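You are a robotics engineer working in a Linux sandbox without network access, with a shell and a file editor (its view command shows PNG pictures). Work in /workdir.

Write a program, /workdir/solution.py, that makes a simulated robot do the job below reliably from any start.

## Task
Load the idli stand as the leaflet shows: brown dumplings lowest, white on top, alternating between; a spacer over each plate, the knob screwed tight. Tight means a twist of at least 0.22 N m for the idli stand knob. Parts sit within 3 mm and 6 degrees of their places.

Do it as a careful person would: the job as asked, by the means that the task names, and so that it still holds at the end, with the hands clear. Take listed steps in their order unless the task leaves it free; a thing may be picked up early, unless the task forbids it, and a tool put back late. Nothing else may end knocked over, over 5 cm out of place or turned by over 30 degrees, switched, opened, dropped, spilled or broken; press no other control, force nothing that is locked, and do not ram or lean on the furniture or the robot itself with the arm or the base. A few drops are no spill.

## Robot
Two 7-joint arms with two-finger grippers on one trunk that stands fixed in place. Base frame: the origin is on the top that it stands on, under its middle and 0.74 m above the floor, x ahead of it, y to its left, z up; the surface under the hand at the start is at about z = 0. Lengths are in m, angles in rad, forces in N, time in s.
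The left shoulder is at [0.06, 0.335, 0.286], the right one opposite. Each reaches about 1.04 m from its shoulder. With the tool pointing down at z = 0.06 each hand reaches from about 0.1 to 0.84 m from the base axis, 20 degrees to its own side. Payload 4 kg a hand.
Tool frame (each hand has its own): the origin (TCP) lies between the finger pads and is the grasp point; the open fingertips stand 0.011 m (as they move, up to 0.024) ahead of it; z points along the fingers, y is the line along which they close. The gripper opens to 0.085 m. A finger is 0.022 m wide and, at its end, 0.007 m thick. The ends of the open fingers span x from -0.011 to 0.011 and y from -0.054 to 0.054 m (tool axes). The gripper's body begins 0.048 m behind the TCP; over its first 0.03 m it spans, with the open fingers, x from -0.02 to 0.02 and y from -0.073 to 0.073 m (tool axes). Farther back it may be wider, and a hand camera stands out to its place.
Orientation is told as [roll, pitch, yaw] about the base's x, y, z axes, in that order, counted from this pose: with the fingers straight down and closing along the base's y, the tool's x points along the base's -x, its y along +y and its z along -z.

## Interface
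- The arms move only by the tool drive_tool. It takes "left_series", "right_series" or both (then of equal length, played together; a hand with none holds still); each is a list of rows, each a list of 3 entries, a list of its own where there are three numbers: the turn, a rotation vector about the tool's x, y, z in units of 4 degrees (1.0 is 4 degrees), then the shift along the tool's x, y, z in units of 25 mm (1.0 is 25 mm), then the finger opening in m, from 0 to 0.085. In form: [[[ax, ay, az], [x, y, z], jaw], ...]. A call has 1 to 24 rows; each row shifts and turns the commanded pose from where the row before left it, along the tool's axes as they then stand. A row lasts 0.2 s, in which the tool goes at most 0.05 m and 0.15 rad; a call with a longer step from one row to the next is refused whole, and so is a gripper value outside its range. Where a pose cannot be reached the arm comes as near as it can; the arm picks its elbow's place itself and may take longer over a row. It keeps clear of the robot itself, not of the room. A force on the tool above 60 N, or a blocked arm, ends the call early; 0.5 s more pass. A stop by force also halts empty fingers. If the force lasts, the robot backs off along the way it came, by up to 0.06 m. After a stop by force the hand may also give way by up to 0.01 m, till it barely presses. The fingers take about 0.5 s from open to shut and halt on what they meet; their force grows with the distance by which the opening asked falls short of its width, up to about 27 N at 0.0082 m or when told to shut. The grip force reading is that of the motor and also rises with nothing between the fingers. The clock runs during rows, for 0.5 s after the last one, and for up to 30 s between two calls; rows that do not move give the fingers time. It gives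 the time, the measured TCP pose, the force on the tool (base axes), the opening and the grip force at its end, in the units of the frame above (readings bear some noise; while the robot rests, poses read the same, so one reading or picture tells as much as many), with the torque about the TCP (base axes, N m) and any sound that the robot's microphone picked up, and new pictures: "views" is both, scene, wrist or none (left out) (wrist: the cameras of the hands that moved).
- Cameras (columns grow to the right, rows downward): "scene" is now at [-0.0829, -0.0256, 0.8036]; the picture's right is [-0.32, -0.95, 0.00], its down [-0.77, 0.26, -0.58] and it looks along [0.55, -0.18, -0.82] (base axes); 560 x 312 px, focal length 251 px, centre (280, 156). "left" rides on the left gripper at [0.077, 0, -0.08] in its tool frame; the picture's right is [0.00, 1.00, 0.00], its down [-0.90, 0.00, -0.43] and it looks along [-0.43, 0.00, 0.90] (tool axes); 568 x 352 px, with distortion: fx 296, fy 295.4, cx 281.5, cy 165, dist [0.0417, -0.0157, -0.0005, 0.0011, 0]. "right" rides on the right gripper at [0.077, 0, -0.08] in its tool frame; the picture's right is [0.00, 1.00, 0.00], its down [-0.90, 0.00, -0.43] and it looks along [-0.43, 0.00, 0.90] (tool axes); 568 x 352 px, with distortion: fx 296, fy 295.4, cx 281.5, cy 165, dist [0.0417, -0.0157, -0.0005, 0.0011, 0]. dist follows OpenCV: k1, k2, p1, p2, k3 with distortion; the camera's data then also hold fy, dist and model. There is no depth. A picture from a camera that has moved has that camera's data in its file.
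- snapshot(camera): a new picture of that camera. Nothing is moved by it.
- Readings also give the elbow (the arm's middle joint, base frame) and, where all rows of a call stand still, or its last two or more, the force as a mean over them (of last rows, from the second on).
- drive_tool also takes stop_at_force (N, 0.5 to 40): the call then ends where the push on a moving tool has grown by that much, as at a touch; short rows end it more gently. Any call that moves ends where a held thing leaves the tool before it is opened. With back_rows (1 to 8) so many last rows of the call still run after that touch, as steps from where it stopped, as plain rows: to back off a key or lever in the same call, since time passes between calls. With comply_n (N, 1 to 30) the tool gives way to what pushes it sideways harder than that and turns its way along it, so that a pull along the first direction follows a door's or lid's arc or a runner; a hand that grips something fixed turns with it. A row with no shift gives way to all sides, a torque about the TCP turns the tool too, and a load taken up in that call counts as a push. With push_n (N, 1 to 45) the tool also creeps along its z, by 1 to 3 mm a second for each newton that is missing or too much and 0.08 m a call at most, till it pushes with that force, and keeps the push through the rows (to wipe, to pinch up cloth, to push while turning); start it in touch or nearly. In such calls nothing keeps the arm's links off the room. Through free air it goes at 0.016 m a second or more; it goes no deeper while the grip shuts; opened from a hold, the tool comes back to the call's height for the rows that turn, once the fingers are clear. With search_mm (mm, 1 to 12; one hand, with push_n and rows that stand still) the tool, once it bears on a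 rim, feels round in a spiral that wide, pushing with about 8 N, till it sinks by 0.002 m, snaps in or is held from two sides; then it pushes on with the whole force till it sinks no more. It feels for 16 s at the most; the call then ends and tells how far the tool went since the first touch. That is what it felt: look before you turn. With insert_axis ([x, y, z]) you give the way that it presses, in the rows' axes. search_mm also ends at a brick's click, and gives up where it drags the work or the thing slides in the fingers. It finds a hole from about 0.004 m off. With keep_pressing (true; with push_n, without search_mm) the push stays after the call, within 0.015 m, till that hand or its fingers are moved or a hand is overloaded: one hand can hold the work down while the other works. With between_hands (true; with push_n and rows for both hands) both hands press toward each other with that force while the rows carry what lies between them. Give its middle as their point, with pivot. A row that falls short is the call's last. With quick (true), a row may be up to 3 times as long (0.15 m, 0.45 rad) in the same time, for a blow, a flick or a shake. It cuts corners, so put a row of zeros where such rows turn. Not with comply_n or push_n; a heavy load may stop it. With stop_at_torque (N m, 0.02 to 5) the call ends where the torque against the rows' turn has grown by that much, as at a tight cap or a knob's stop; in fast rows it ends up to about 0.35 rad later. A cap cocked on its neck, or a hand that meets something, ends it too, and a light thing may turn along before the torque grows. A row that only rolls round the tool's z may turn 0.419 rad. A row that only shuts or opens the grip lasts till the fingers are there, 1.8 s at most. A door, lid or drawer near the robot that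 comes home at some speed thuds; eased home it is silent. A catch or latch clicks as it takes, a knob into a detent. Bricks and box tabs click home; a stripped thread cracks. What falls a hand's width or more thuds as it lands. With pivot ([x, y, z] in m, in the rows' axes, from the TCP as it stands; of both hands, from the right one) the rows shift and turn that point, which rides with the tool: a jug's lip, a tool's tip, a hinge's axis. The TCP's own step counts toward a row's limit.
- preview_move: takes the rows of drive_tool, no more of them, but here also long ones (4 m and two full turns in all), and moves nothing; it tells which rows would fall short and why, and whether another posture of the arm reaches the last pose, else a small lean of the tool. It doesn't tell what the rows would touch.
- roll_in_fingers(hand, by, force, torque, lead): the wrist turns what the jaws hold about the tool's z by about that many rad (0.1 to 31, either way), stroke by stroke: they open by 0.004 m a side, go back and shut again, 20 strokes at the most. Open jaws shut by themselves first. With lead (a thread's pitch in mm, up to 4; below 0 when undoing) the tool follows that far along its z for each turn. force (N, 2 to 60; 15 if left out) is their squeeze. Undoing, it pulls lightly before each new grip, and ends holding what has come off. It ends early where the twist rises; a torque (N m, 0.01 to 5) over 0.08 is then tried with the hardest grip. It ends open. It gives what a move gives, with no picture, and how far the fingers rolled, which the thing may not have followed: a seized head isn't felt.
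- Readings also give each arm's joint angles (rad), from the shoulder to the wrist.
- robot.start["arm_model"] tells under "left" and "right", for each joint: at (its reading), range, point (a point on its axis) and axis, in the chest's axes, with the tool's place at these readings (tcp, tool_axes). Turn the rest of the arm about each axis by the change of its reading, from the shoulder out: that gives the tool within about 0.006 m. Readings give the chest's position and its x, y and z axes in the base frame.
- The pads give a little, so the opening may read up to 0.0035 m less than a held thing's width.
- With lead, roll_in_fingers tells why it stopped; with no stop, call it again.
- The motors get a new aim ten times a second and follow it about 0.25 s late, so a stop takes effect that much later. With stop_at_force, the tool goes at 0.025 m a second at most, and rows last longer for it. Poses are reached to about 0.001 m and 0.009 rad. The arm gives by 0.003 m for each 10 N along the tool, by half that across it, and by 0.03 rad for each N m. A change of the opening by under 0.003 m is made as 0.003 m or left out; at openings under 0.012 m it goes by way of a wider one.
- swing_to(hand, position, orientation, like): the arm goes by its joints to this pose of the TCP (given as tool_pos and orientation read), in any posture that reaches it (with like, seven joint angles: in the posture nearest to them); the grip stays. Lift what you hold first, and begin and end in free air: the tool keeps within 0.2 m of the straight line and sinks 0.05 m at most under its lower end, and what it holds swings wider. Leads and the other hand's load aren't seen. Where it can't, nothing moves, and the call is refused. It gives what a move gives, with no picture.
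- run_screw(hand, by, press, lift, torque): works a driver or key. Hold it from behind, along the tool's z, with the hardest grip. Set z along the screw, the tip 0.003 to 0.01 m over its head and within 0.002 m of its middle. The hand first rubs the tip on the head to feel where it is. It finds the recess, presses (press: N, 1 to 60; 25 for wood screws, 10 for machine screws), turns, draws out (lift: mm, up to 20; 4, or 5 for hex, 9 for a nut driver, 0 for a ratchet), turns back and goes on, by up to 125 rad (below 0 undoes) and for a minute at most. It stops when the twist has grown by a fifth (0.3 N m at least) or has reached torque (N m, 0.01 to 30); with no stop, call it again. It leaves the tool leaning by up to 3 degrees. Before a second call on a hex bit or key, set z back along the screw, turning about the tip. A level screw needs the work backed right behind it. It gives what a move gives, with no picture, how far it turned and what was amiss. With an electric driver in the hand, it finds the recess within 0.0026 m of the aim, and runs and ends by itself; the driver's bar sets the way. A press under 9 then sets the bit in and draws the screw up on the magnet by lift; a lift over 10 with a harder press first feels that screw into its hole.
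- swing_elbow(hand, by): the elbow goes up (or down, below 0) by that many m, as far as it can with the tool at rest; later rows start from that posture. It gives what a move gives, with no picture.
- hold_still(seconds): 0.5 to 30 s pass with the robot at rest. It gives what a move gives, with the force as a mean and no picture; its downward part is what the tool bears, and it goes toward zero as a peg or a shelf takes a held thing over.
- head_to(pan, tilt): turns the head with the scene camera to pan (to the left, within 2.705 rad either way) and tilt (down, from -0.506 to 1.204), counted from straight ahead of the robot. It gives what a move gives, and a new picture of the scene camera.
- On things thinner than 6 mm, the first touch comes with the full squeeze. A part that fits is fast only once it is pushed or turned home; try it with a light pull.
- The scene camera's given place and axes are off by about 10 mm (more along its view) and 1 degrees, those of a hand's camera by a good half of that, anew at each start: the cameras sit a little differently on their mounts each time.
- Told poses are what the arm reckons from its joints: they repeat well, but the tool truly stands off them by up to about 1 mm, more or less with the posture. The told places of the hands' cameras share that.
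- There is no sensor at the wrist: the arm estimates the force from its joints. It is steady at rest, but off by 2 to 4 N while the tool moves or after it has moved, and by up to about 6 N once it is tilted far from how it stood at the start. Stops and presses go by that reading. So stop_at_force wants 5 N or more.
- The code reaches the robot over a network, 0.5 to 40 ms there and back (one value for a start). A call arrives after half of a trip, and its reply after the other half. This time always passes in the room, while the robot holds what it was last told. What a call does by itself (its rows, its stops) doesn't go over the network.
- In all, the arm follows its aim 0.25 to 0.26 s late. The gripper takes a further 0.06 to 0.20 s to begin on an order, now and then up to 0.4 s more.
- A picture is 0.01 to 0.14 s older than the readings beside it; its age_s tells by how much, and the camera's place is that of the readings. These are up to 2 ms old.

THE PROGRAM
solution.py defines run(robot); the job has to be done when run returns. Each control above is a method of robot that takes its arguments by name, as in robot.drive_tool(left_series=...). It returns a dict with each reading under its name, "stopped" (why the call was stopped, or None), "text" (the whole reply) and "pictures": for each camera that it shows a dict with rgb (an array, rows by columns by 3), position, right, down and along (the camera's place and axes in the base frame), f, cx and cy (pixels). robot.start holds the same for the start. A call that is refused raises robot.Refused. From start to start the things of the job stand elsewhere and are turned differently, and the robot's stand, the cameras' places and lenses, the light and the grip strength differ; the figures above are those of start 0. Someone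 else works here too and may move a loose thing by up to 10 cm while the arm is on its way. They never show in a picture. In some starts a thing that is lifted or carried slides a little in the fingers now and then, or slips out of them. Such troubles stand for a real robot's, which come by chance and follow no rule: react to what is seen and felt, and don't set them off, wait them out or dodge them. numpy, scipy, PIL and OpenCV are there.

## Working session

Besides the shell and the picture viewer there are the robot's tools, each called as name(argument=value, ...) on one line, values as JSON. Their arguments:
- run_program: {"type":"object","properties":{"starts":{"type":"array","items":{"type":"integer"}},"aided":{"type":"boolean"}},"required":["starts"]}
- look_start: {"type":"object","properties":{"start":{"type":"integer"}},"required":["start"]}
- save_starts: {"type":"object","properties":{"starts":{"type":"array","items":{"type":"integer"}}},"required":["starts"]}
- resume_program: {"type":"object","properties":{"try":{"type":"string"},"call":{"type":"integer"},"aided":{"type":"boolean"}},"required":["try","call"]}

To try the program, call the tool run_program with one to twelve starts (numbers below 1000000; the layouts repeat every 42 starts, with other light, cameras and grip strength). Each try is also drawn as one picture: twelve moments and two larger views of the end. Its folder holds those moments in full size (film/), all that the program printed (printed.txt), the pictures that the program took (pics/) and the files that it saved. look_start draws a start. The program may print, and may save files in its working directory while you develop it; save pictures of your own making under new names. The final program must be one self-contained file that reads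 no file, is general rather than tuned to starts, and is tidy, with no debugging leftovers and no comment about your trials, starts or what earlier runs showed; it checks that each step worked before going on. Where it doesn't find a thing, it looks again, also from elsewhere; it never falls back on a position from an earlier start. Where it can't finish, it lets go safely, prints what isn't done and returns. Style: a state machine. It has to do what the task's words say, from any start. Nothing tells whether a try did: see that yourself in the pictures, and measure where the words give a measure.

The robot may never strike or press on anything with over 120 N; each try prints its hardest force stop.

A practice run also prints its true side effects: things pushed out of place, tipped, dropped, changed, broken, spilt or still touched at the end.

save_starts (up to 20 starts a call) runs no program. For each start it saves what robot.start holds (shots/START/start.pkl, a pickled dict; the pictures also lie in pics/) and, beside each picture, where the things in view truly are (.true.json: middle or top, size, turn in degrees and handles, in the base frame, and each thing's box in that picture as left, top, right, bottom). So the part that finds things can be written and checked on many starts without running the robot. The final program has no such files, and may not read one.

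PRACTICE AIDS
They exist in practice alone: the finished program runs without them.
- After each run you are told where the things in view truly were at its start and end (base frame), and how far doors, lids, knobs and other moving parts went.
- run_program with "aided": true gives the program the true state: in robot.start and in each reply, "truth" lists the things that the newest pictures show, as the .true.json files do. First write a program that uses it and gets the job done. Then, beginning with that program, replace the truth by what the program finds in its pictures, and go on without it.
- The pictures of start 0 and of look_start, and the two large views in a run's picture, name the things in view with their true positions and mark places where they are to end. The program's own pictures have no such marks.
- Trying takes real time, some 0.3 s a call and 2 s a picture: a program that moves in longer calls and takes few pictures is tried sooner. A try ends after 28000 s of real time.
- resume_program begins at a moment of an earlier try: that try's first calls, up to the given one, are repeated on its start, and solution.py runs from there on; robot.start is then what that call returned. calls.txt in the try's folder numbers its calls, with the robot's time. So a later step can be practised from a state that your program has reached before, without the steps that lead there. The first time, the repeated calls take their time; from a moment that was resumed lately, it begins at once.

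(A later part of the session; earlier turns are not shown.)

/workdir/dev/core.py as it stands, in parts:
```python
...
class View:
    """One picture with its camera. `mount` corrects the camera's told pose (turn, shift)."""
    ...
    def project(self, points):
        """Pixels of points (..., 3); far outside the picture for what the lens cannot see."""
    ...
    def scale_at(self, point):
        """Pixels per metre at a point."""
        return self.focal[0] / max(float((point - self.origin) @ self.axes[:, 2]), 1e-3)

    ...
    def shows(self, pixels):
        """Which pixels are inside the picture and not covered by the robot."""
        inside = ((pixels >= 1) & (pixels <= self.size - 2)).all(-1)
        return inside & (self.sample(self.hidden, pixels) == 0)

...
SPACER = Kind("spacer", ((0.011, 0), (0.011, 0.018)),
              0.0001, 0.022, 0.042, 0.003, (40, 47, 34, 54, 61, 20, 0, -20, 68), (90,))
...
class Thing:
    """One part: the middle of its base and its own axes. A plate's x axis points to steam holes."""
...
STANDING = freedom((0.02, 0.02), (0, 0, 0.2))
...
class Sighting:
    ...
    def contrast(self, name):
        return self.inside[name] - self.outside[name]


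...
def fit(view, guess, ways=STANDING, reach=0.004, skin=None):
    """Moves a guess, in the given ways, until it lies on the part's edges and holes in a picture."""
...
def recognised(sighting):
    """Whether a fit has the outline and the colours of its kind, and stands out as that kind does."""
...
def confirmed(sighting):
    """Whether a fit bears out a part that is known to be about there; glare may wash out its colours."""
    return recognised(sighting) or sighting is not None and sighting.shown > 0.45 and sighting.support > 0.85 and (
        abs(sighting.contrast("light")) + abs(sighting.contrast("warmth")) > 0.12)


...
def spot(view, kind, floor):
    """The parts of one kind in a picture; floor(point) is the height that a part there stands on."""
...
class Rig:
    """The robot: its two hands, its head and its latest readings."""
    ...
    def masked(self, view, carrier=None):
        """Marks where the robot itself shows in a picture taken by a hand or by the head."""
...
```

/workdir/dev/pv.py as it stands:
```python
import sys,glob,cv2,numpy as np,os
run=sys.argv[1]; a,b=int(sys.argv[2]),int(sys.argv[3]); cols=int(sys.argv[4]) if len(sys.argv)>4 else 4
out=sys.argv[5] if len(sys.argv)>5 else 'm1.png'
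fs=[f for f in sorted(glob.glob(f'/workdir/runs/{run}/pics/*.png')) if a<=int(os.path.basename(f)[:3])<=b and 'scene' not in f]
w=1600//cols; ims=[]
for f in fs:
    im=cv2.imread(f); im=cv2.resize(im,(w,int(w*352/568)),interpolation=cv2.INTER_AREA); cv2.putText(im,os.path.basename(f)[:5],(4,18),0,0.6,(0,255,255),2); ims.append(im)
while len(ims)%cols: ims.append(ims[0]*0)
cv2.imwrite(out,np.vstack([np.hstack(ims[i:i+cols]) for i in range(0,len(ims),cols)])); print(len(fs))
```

View /workdir/dev/m1.png

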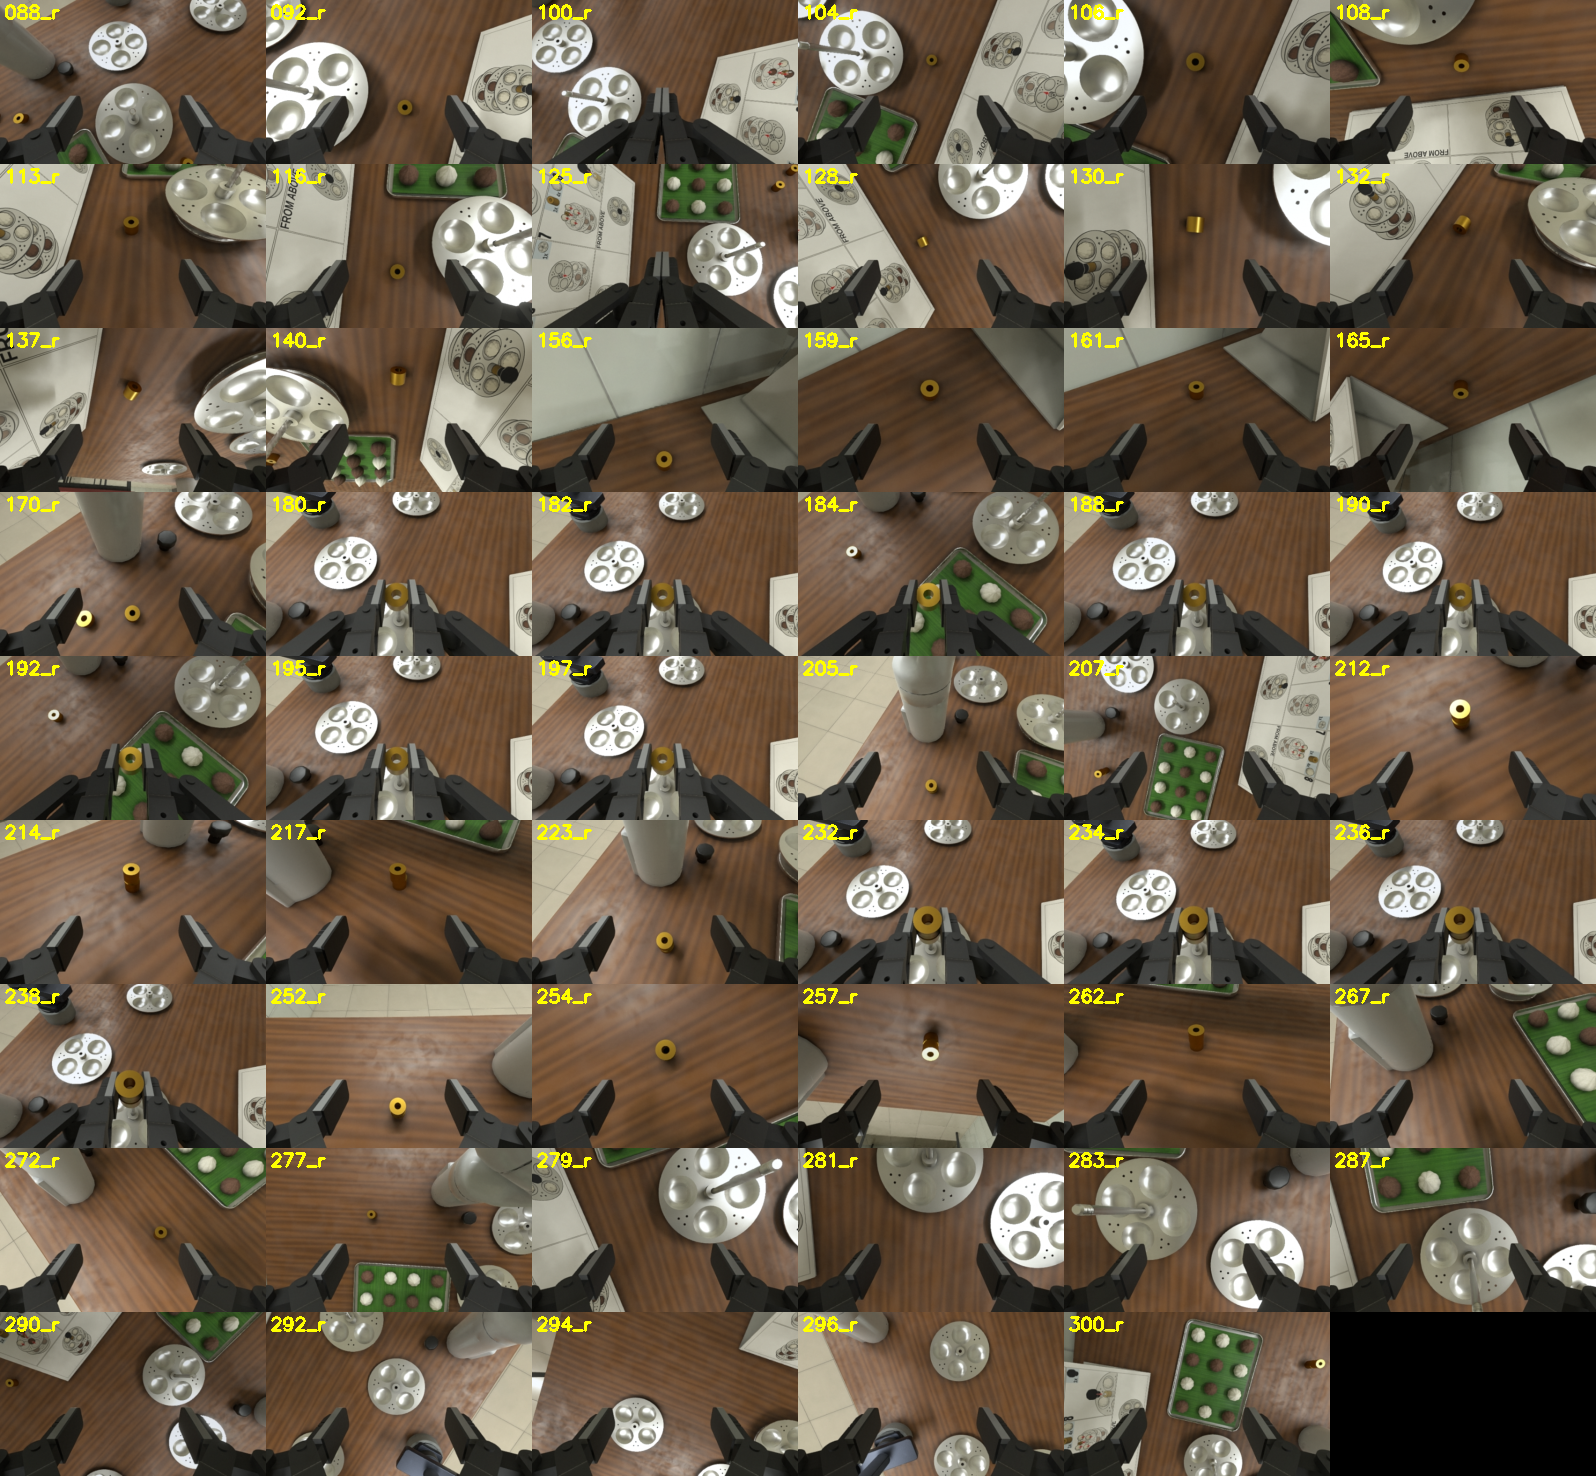

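View /workdir/dev/m2.png

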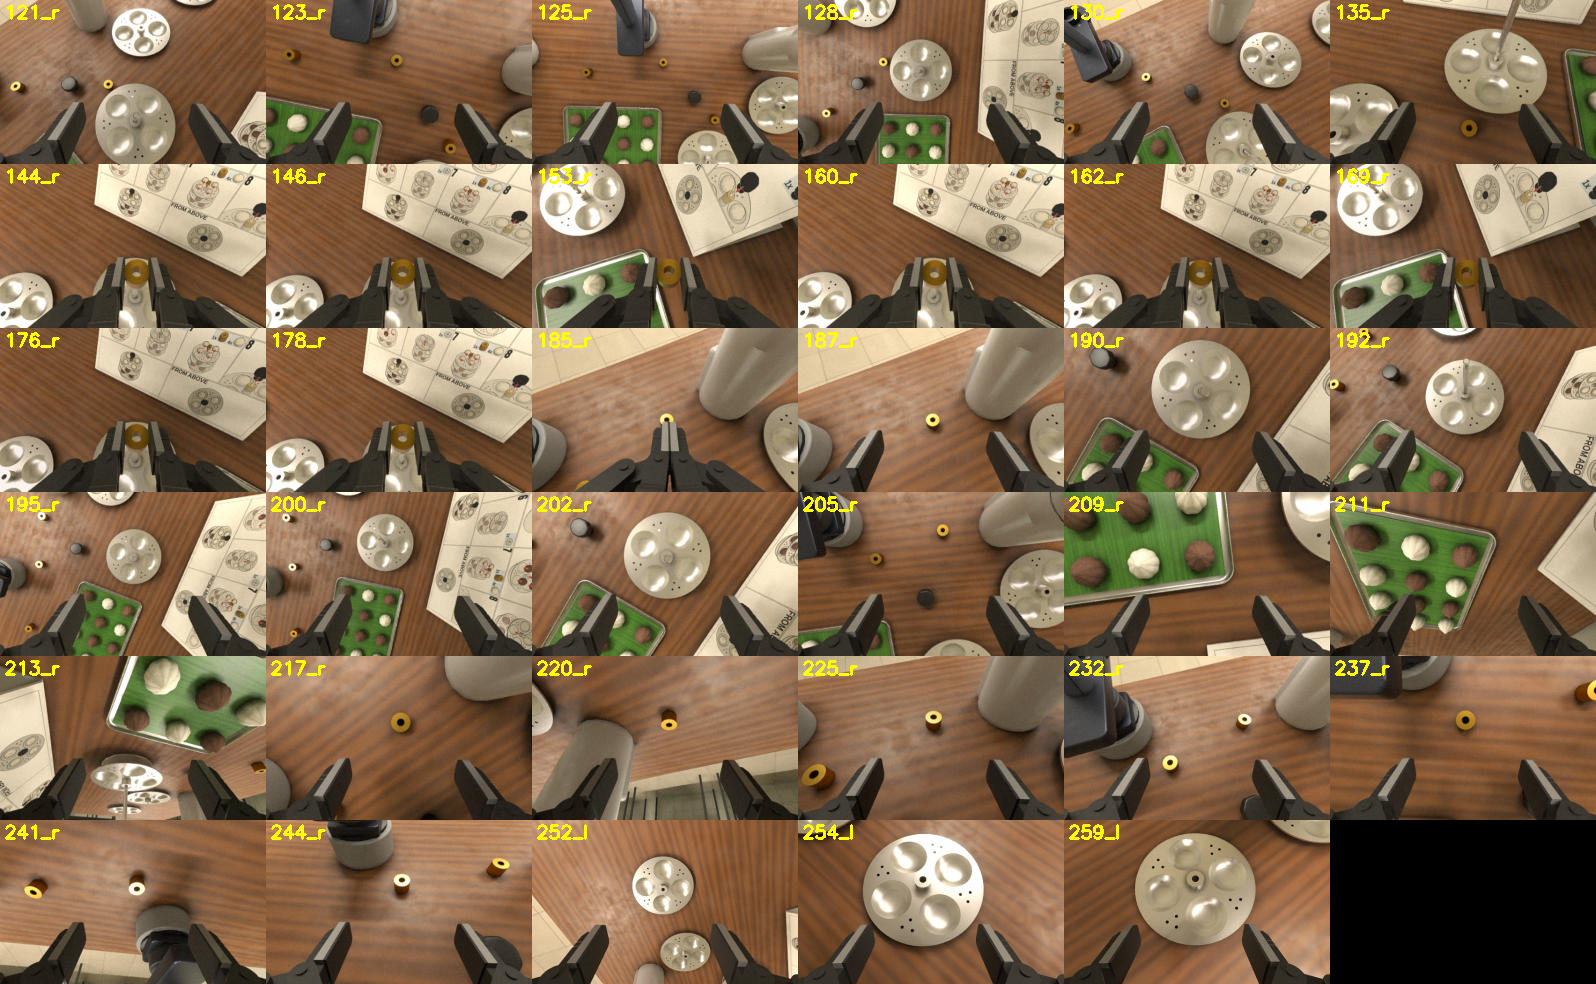

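```bash
cd /workdir/dev; ./py pv.py 080_start41 275 420 6 m2.png; ./py pv.py 080_start37 150 420 7 m1.png; ./py - <<'EOF'
import json,numpy as np
for r,p in(('080_start33','180_right'),('080_start41','144_right')):
    j=json.load(open(f'/workdir/runs/{r}/pics/{p}.json')); print(j)
EOF
awk '{d=$2-p; if(d>20) printf "%s:%.0f ",$1,d; p=$2}' ../runs/080_start37/calls.txt
```

```text
25
57
{'position': [0.3547, -0.256, 0.3231], 'right': [0.9391, 0.3435, 0.0033], 'down': [0.304, -0.8266, -0.4736], 'along': [-0.16, 0.4457, -0.8808], 'f': 296.0, 'cx': 281.5, 'cy': 165.0, 'fy': 295.4, 'dist': [0.0417, -0.0157, -0.0005, 0.0011, 0], 'model': 'radial', 'age_s': 0.033}
{'position': [0.3247, 0.1749, 0.3228], 'right': [0.4973, -0.8675, -0.0008], 'down': [-0.7608, -0.4356, -0.4811], 'along': [0.417, 0.2398, -0.8767], 'f': 296.0, 'cx': 281.5, 'cy': 165.0, 'fy': 295.4, 'dist': [0.0417, -0.0157, -0.0005, 0.0011, 0], 'model': 'radial', 'age_s': 0.044}
127:35 157:33 182:32 209:33 235:36 263:31 289:32 316:31 341:32 368:33 395:33 421:31 446:32 472:31 502:32 529:31 554:32 579:33 604:33 630:31 657:32 685:31 714:32 741:31 
```

View /workdir/dev/m2.png

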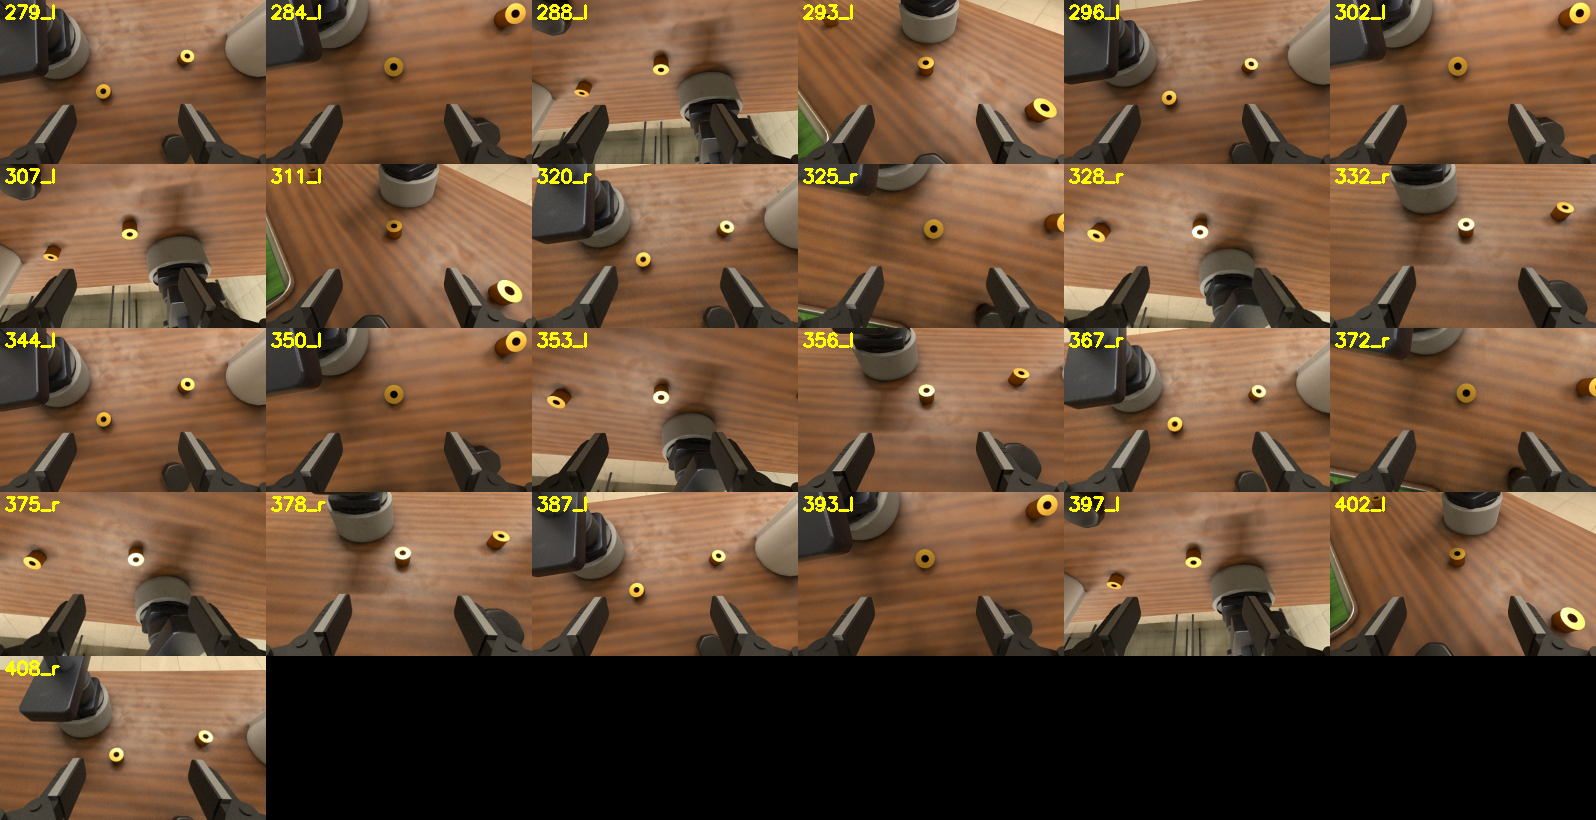

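View /workdir/dev/m1.png

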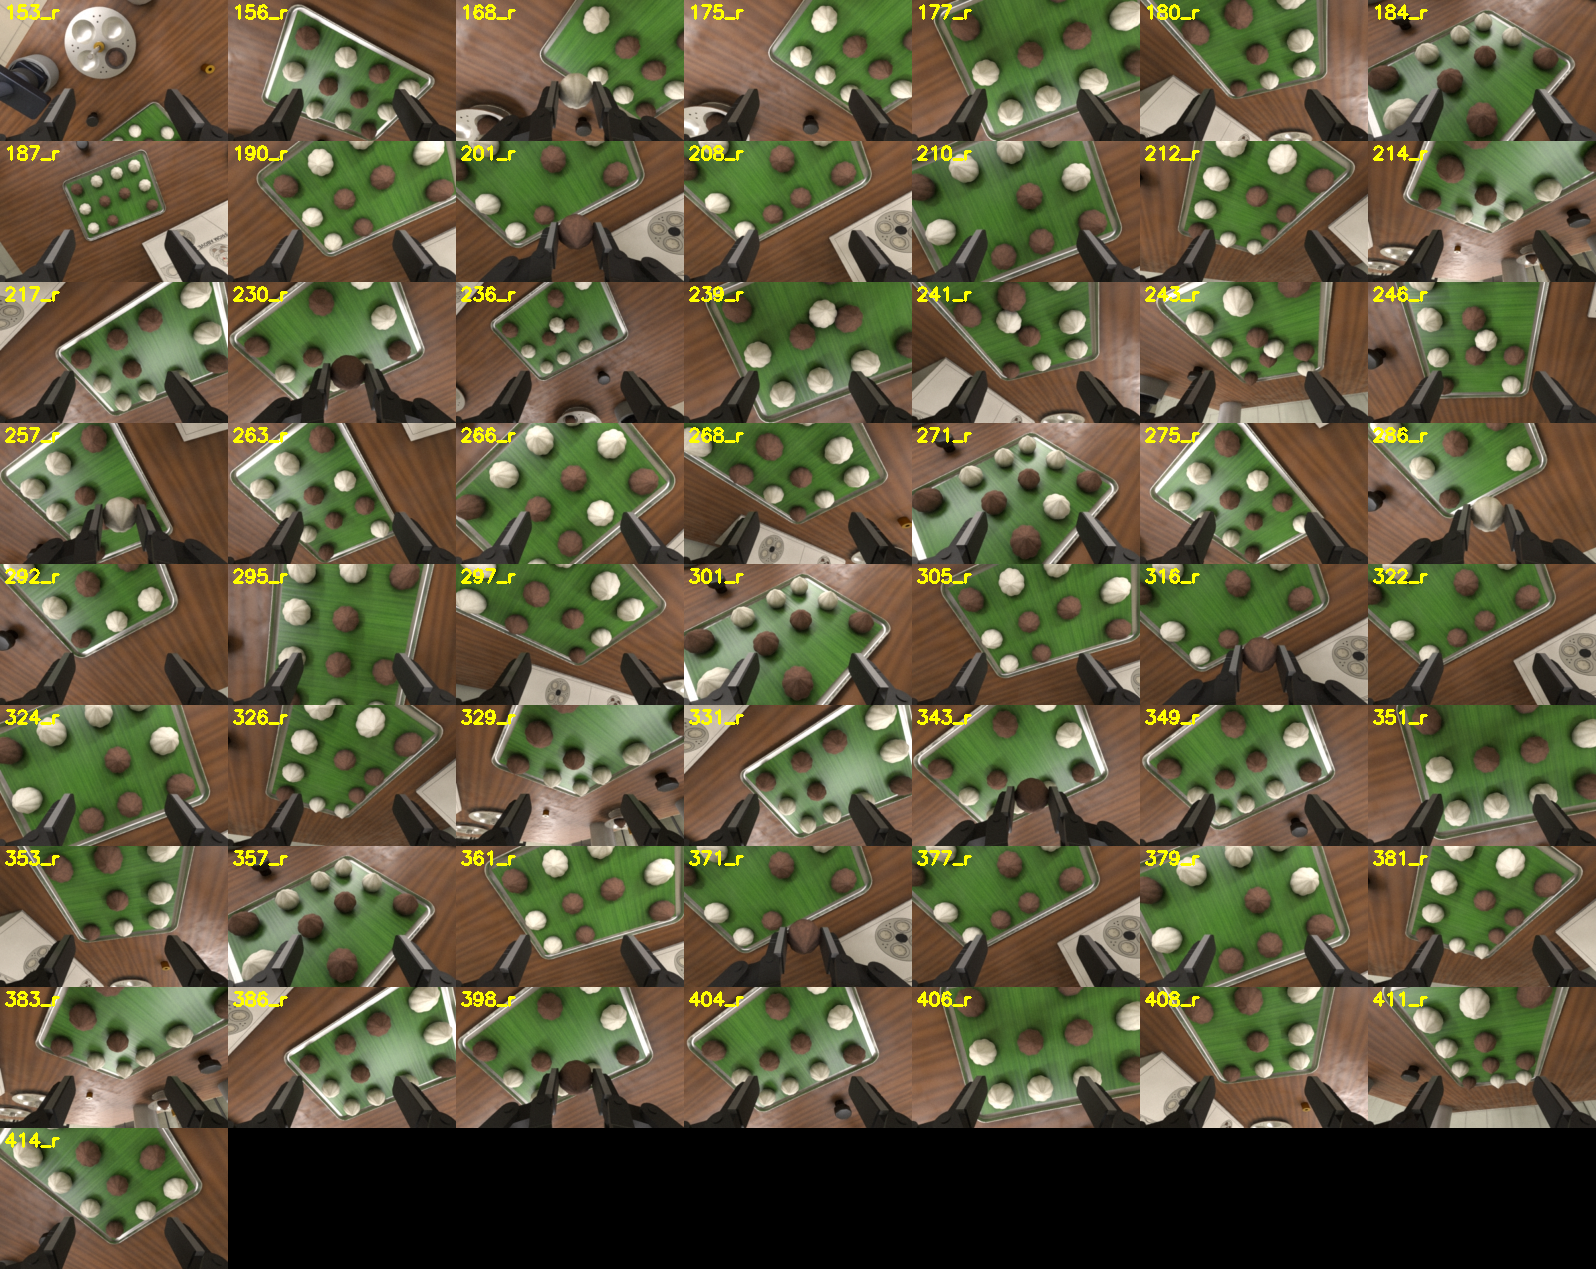

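```bash
cd /workdir/dev; cat > u1.py <<'EOF'
from core import *
import json,types
def load(run,p):
    j=json.load(open(f'/workdir/runs/{run}/pics/{p}.json')); j['rgb']=cv2.imread(f'/workdir/runs/{run}/pics/{p}.png')[...,::-1]; return j
def trunk(v): return Rig.masked(types.SimpleNamespace(hands={}),v)
def show(s): return s and f"at {(s.thing.at*1e3).round(1)} shown {s.shown:.2f} sup {s.support:.2f} red {s.inside['redness']:.2f} yel {s.inside['yellowness']:.2f} dl {s.contrast('light'):.2f} dw {s.contrast('warmth'):.2f} rec {recognised(s)} conf {confirmed(s)}"
if __name__=='__main__':
    ims=[]
    for run,ps,ats in(('080_start41',['232_right','279_left','296_left','320_right','344_left','367_right','387_left','408_right'],[(0.086,0.067),(0.053,0.209)]),('080_start33',['170_right','184_right','205_right','207_right'],[(0.202,-0.515)])):
      for p in ps:
        v=trunk(View(load(run,p)))
        for at in ats:
            t=Thing(SPACER,np.array([*at,0.])); print(p,at,'shows',v.shows(v.project(t.middle)),show(fit(v,t,STANDING,0.007)))
        print('   spot',[show(s) for s in spot(v,SPACER,lambda _:0.0)])
        im=v.rgb[...,::-1].copy(); im[v.hidden>0]//=2; ims.append(im)
    cv2.imwrite('m1.png',np.vstack([np.hstack(ims[i:i+3]) for i in (0,3,8)]))
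EOF
./py u1.py
```

```text
232_right (0.086, 0.067) shows True at [84.1 73.6  0. ] shown 1.00 sup 0.54 red 0.01 yel 0.59 dl 0.56 dw 0.16 rec False conf False
232_right (0.053, 0.209) shows True at [ 57.8 213.1   0. ] shown 1.00 sup 0.52 red 0.31 yel 0.19 dl -0.37 dw 0.12 rec False conf False
   spot []
279_left (0.086, 0.067) shows True at [84.1 62.   0. ] shown 1.00 sup 0.73 red 0.28 yel 0.83 dl 0.33 dw 0.78 rec False conf False
279_left (0.053, 0.209) shows True at [ 50.6 205.2   0. ] shown 1.00 sup 0.67 red 0.09 yel 0.63 dl 0.43 dw 0.27 rec False conf False
   spot ['at [ 50.7 205.    0. ] shown 1.00 sup 1.00 red 0.26 yel 0.64 dl -0.23 dw 0.52 rec True conf True']
296_left (0.086, 0.067) shows True at [85.1 63.1  0. ] shown 1.00 sup 0.71 red 0.25 yel 0.70 dl 0.43 dw 0.63 rec False conf False
296_left (0.053, 0.209) shows True at [ 50.7 205.4   0. ] shown 1.00 sup 1.00 red 0.33 yel 0.51 dl -0.42 dw 0.57 rec True conf True
   spot ['at [ 50.7 205.4   0. ] shown 1.00 sup 1.00 red 0.34 yel 0.51 dl -0.54 dw 0.59 rec True conf True']
320_right (0.086, 0.067) shows True at [82.7 72.9  0. ] shown 1.00 sup 0.75 red 0.20 yel 0.73 dl 0.44 dw 0.63 rec False conf False
320_right (0.053, 0.209) shows True at [ 55.8 214.    0. ] shown 1.00 sup 0.62 red 0.30 yel 0.40 dl -0.35 dw 0.16 rec False conf False
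   spot ['at [ 51.8 220.1   0. ] shown 1.00 sup 1.00 red 0.24 yel 0.46 dl -0.34 dw 0.42 rec True conf True']
344_left (0.086, 0.067) shows True at [85.  62.8  0. ] shown 1.00 sup 0.81 red 0.28 yel 0.82 dl 0.30 dw 0.75 rec True conf True
344_left (0.053, 0.209) shows True at [ 50.7 204.9   0. ] shown 1.00 sup 1.00 red 0.14 yel 0.70 dl 0.09 dw 0.32 rec True conf True
   spot ['at [83.9 61.9  0. ] shown 1.00 sup 0.81 red 0.28 yel 0.82 dl 0.31 dw 0.78 rec True conf True', 'at [ 50.7 204.9   0. ] shown 1.00 sup 1.00 red 0.22 yel 0.72 dl -0.11 dw 0.49 rec True conf True']
367_right (0.086, 0.067) shows True at [82.5 72.9  0. ] shown 1.00 sup 0.73 red 0.16 yel 0.78 dl 0.40 dw 0.60 rec False conf False
367_right (0.053, 0.209) shows True at [ 55.8 213.7   0. ] shown 1.00 sup 0.46 red 0.29 yel 0.39 dl -0.29 dw 0.16 rec False conf False
   spot ['at [ 51.7 220.2   0. ] shown 1.00 sup 0.96 red 0.22 yel 0.45 dl -0.36 dw 0.37 rec True conf True']
387_left (0.086, 0.067) shows True at [84.9 63.1  0. ] shown 1.00 sup 0.73 red 0.18 yel 0.76 dl 0.42 dw 0.59 rec False conf False
387_left (0.053, 0.209) shows True at [ 50.5 205.5   0. ] shown 1.00 sup 1.00 red 0.28 yel 0.51 dl -0.54 dw 0.54 rec True conf True
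   spot ['at [ 50.4 205.5   0. ] shown 1.00 sup 1.00 red 0.28 yel 0.51 dl -0.45 dw 0.55 rec True conf True']
408_right (0.086, 0.067) shows True at [84.1 74.   0. ] shown 1.00 sup 0.94 red 0.09 yel 0.61 dl 0.50 dw 0.24 rec True conf True
408_right (0.053, 0.209) shows True None
   spot ['at [ 51.6 220.9   0. ] shown 1.00 sup 1.00 red 0.34 yel 0.57 dl -0.66 dw 0.74 rec True conf True', 'at [84. 74.  0.] shown 1.00 sup 0.98 red 0.10 yel 0.59 dl 0.47 dw 0.25 rec True conf True']
170_right (0.202, -0.515) shows False None
   spot ['at [ 167.6 -414.3    0. ] shown 1.00 sup 0.92 red 0.22 yel 0.83 dl 0.26 dw 0.85 rec True conf True', 'at [ 120.2 -464.7    0. ] shown 1.00 sup 0.85 red 0.01 yel 0.48 dl 1.11 dw 0.11 rec True conf True']
184_right (0.202, -0.515) shows True None
   spot []
205_right (0.202, -0.515) shows False None
   spot ['at [ 119.9 -459.7    0. ] shown 1.00 sup 1.00 red 0.22 yel 0.80 dl 0.20 dw 0.75 rec True conf True']
207_right (0.202, -0.515) shows True None
   spot []
```

View /workdir/dev/m1.png

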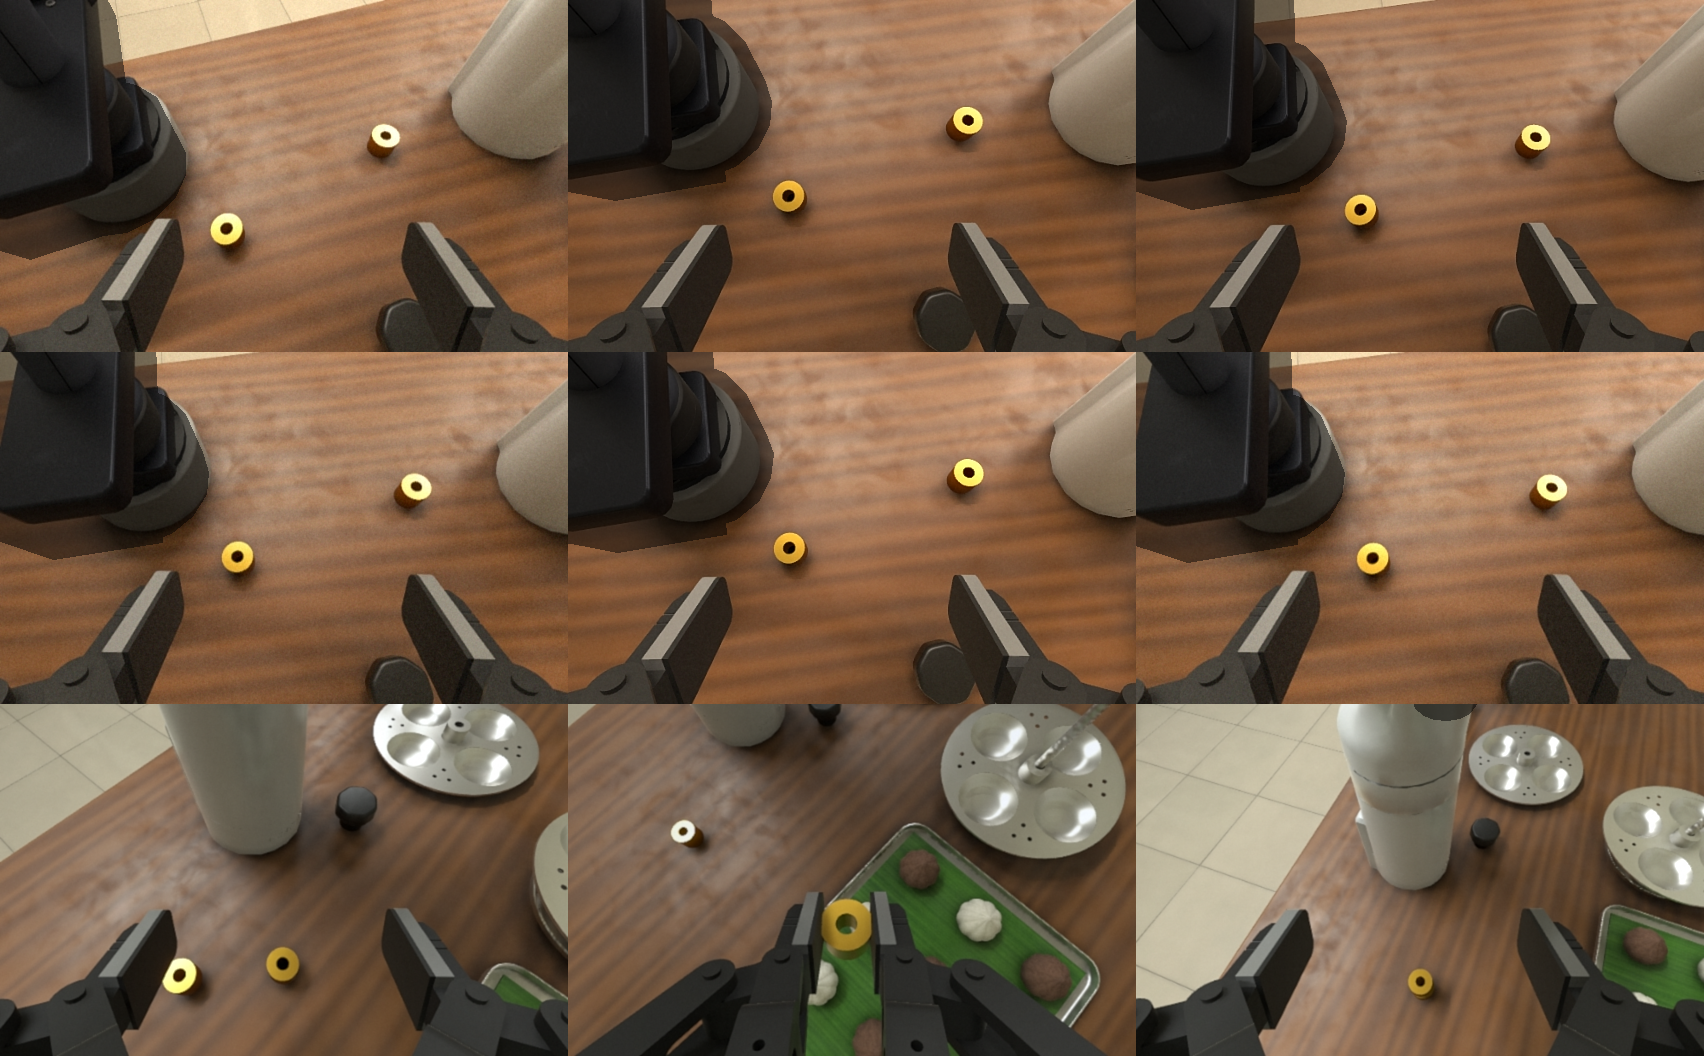

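save_starts(starts=[30,31,32,33,34,35,36,37,38,39,40,41])

```text
shots/30: start.pkl, pics/000_scene.true.json, pics/000_right.true.json, pics/000_left.true.json
shots/31: start.pkl, pics/000_scene.true.json, pics/000_right.true.json, pics/000_left.true.json
shots/32: start.pkl, pics/000_scene.true.json, pics/000_right.true.json, pics/000_left.true.json
shots/33: start.pkl, pics/000_scene.true.json, pics/000_right.true.json, pics/000_left.true.json
shots/34: start.pkl, pics/000_scene.true.json, pics/000_right.true.json, pics/000_left.true.json
shots/35: start.pkl, pics/000_scene.true.json, pics/000_right.true.json, pics/000_left.true.json
shots/36: start.pkl, pics/000_scene.true.json, pics/000_right.true.json, pics/000_left.true.json
shots/37: start.pkl, pics/000_scene.true.json, pics/000_right.true.json, pics/000_left.true.json
shots/38: start.pkl, pics/000_scene.true.json, pics/000_right.true.json, pics/000_left.true.json
shots/39: start.pkl, pics/000_scene.true.json, pics/000_right.true.json, pics/000_left.true.json
shots/40: start.pkl, pics/000_scene.true.json, pics/000_right.true.json, pics/000_left.true.json
shots/41: start.pkl, pics/000_scene.true.json, pics/000_right.true.json, pics/000_left.true.json
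```

```bash
cd /workdir/dev; cat dry.py; ls ../shots | tr '\n' ' '; cat ed.py
```

```text
import sys,time,os
os.environ['OMP_NUM_THREADS']='1'; os.environ['OPENBLAS_NUM_THREADS']='1'
sys.path.insert(0,'/workdir/dev'); os.chdir('/workdir/dev')
from lay import *
np.set_printoptions(precision=3,suppress=True,linewidth=200)

Job.done=property(lambda s:len(s.placed),lambda s,n:setattr(s,'placed',dict(zip(RECIPE[:n],s.world.stack))))
class FH(Hand):
    def __init__(s,side,arm,j): s.side=side; s.arm=arm; s.j=j; s.load=None; s.mount=np.zeros(6); s.w=0.085; s.swings=0
    joints=property(lambda s:s.j); pose=property(lambda s:s.arm.forward(s.j)[:2]); width=property(lambda s:s.w)
    def swing(s,j): s.j=j; s.swings+=1
def cached(s):
    f=f'/tmp/lay{s}.pkl'
    if not os.path.exists(f):
        st,W=world(s); pickle.dump(({k:st[k] for k in('arm_model','chest position')},[(p.centre,p.heading,p.size) for p in(W.table,W.leaflet,W.tray)],[(t.kind.name,t.at,t.axes) for t in W.loose+[W.stand]]),open(f,'wb'))
    st,P,T=pickle.load(open(f,'rb')); W=World({h:Arm(st,h) for h in SIDES}); K={k.name:k for k in(PLATE,SPACER,KNOB,BROWN,WHITE,STAND)}
    W.table,W.leaflet,W.tray=[Patch(*p) for p in P]; T=[Thing(K[n],a,x) for n,a,x in T]; W.stand=T[-1]; W.loose=T[:-1]
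    W.choose_parking()
    D=[t for t in W.loose if t.kind in DUMPLINGS]
    P=W.tray.local([t.at for t in D])[:,:2]; G=np.c_[(np.round(P[:,0]/0.0685-0.5)+0.5),np.round(P[:,1]/0.0685)]*0.0685
    W.tray.centre=W.tray.world(np.r_[(P-G).mean(0)+0.003,0])
    for x in (-1.5,-0.5,0.5,1.5):
        for y in (-1,0,1):
            p=W.tray.world((x*0.0685,y*0.0685,0.004))
            if all(gap(p,t.at)>0.035 for t in D): W.loose.append(Thing(BROWN if W.lacking(BROWN)>0 else WHITE,p))
    rng=np.random.default_rng(s); made=[]
    for k in (PLATE,SPACER,KNOB):
        while W.lacking(k)>0:
            t=Thing(k,W.stand.at.copy()); S=np.array(W.free_spots(t,t.at,40)); S=S[W.table.local(S)[:,1]<0.15]; t.at=S[rng.integers(len(S))]; W.loose.append(t); made.append(k.name)
    return W,made
def mk(s):
    W,made=cached(s); return fake(W),made
def fake(W):
    job=Job.__new__(Job)
    class R: pass
    job.rig=R(); job.rig.hands={h:FH(h,W.arms[h],W.parked[h]) for h in SIDES}
    job.world=W; job.hand=job.rig.hands['right']; job.plan=None; job.done=job.tries=job.fumbles=job.troubles=0; job.hints=[]; job.cut_off=[]; job.forget=lambda p:None; job.written_off=99; job.unsure=job.astray=job.tight=job.review_due=False
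    return job
def dry(s,verbose=False):
    job,made=mk(s); W=job.world; t0=time.time(); out=[]; worst=0; sides=''
    while job.done<len(RECIPE) and job.tries<3 and len(out)<8:
        try:
            t1=time.time(); job.choose(); p=job.plan
            if verbose: print(job.done,p.part.kind.name,p.side,round(p.pick_lean/DEG),round(p.cost,1),p.part.at,p.goal.at,round(time.time()-t1,1))
            job.travel(p.side,p.pick_joints); h=job.hand
            pos,ax=h.pose; h.load=p.part.seen_from(pos-W.hover(p.part),ax); h.w=p.part.kind.width
            if p.part is W.stand: W.stand.at=p.goal.at; out.append('stand'); h.load=None; h.w=.085; h.j=p.place_joints; continue
            W.loose.remove(p.part)
            try: job.travel(p.side,p.place_joints)
            except Trouble: W.loose.append(p.part); raise
            finally: h.load=None; h.w=0.085
            worst=max(worst,p.cost); sides+=p.side[0]
            if job.building(): W.stack.append(p.goal); job.done+=1; job.tries=0
            else: W.loose.append(p.goal); out.append(f'stage#{job.done}:{p.part.kind.name[:5]}')
        except Trouble as e: job.tries+=1; out.append(f'!#{job.done}:{str(e)[:14]}')
    print(s,'OK ' if job.done==len(RECIPE) else 'FAIL',f'{time.time()-t0:.0f}s worst {worst:.1f} sw {sum(h.swings for h in job.rig.hands.values())}',sides,W.stand.at[:2],*out,made or '',flush=True)
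if __name__=='__main__':
    A=[int(a) for a in sys.argv[1:] if a.isdigit()]
    if 'v' in sys.argv: dry(A[0],True)
    else:
        from multiprocessing import Pool
        with Pool(2) as P: P.map(dry,A or range(30),1)
0 1 10 11 12 13 14 15 16 17 18 19 2 20 21 22 23 24 25 26 27 28 29 3 30 31 32 33 34 35 36 37 38 39 4 40 41 46 5 50 53 6 64 67 69 7 8 9 def sub(path, old, new):
    path='/workdir/src/'+path if '/' not in path else path
    s=open(path).read(); assert s.count(old)==1,(path,old,s.count(old)); open(path,'w').write(s.replace(old,new))
def between(path, first, last, new):
    path='/workdir/src/'+path if '/' not in path else path
    s=open(path).read(); assert s.count(first)==1,(first,s.count(first)); a=s.index(first); b=s.index(last,a) if last else len(s)
    open(path,'w').write(s[:a]+new+s[b:])
A,B,D,E,T,F,G,W,K,J='a_head.py b_arm.py d_view.py e_room.py f_things.py f_when_seen.py g_plan.py h_world.py k_rig.py m_job.py'.split()
```

```bash
cd /workdir/dev; cat > u2.py <<'EOF'
from u1 import *
run='080_start31'; ims=[]
for p in '200_right 203_right 207_right 240_left 299_left 301_left 304_left 309_left 362_left 365_left 368_left 373_left 429_left 432_left 435_left 439_left 503_left 574_left 628_left 636_left'.split():
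    v=View(load(run,p)); c=v.project(np.array([0.303,-0.265,0.044])); s=v.scale_at(np.array([0.303,-0.265,0.044]))*0.04
    M=np.array([[s/150,0,c[0]-s],[0,s/150,c[1]-s]]); im=cv2.warpAffine(v.rgb[...,::-1],M,(300,300),flags=cv2.WARP_INVERSE_MAP|cv2.INTER_CUBIC); im=np.clip(255*(im/255.)**0.6,0,255).astype(np.uint8)
    cv2.putText(im,p[:5]+' %d'%(np.degrees(np.arccos(-v.axes[2,2]))),(4,18),0,0.6,(0,255,255),2); ims.append(im)
cv2.imwrite('m1.png',np.vstack([np.hstack(ims[i:i+5]) for i in range(0,20,5)]))
EOF
./py u2.py
```

```text
(no output)
```

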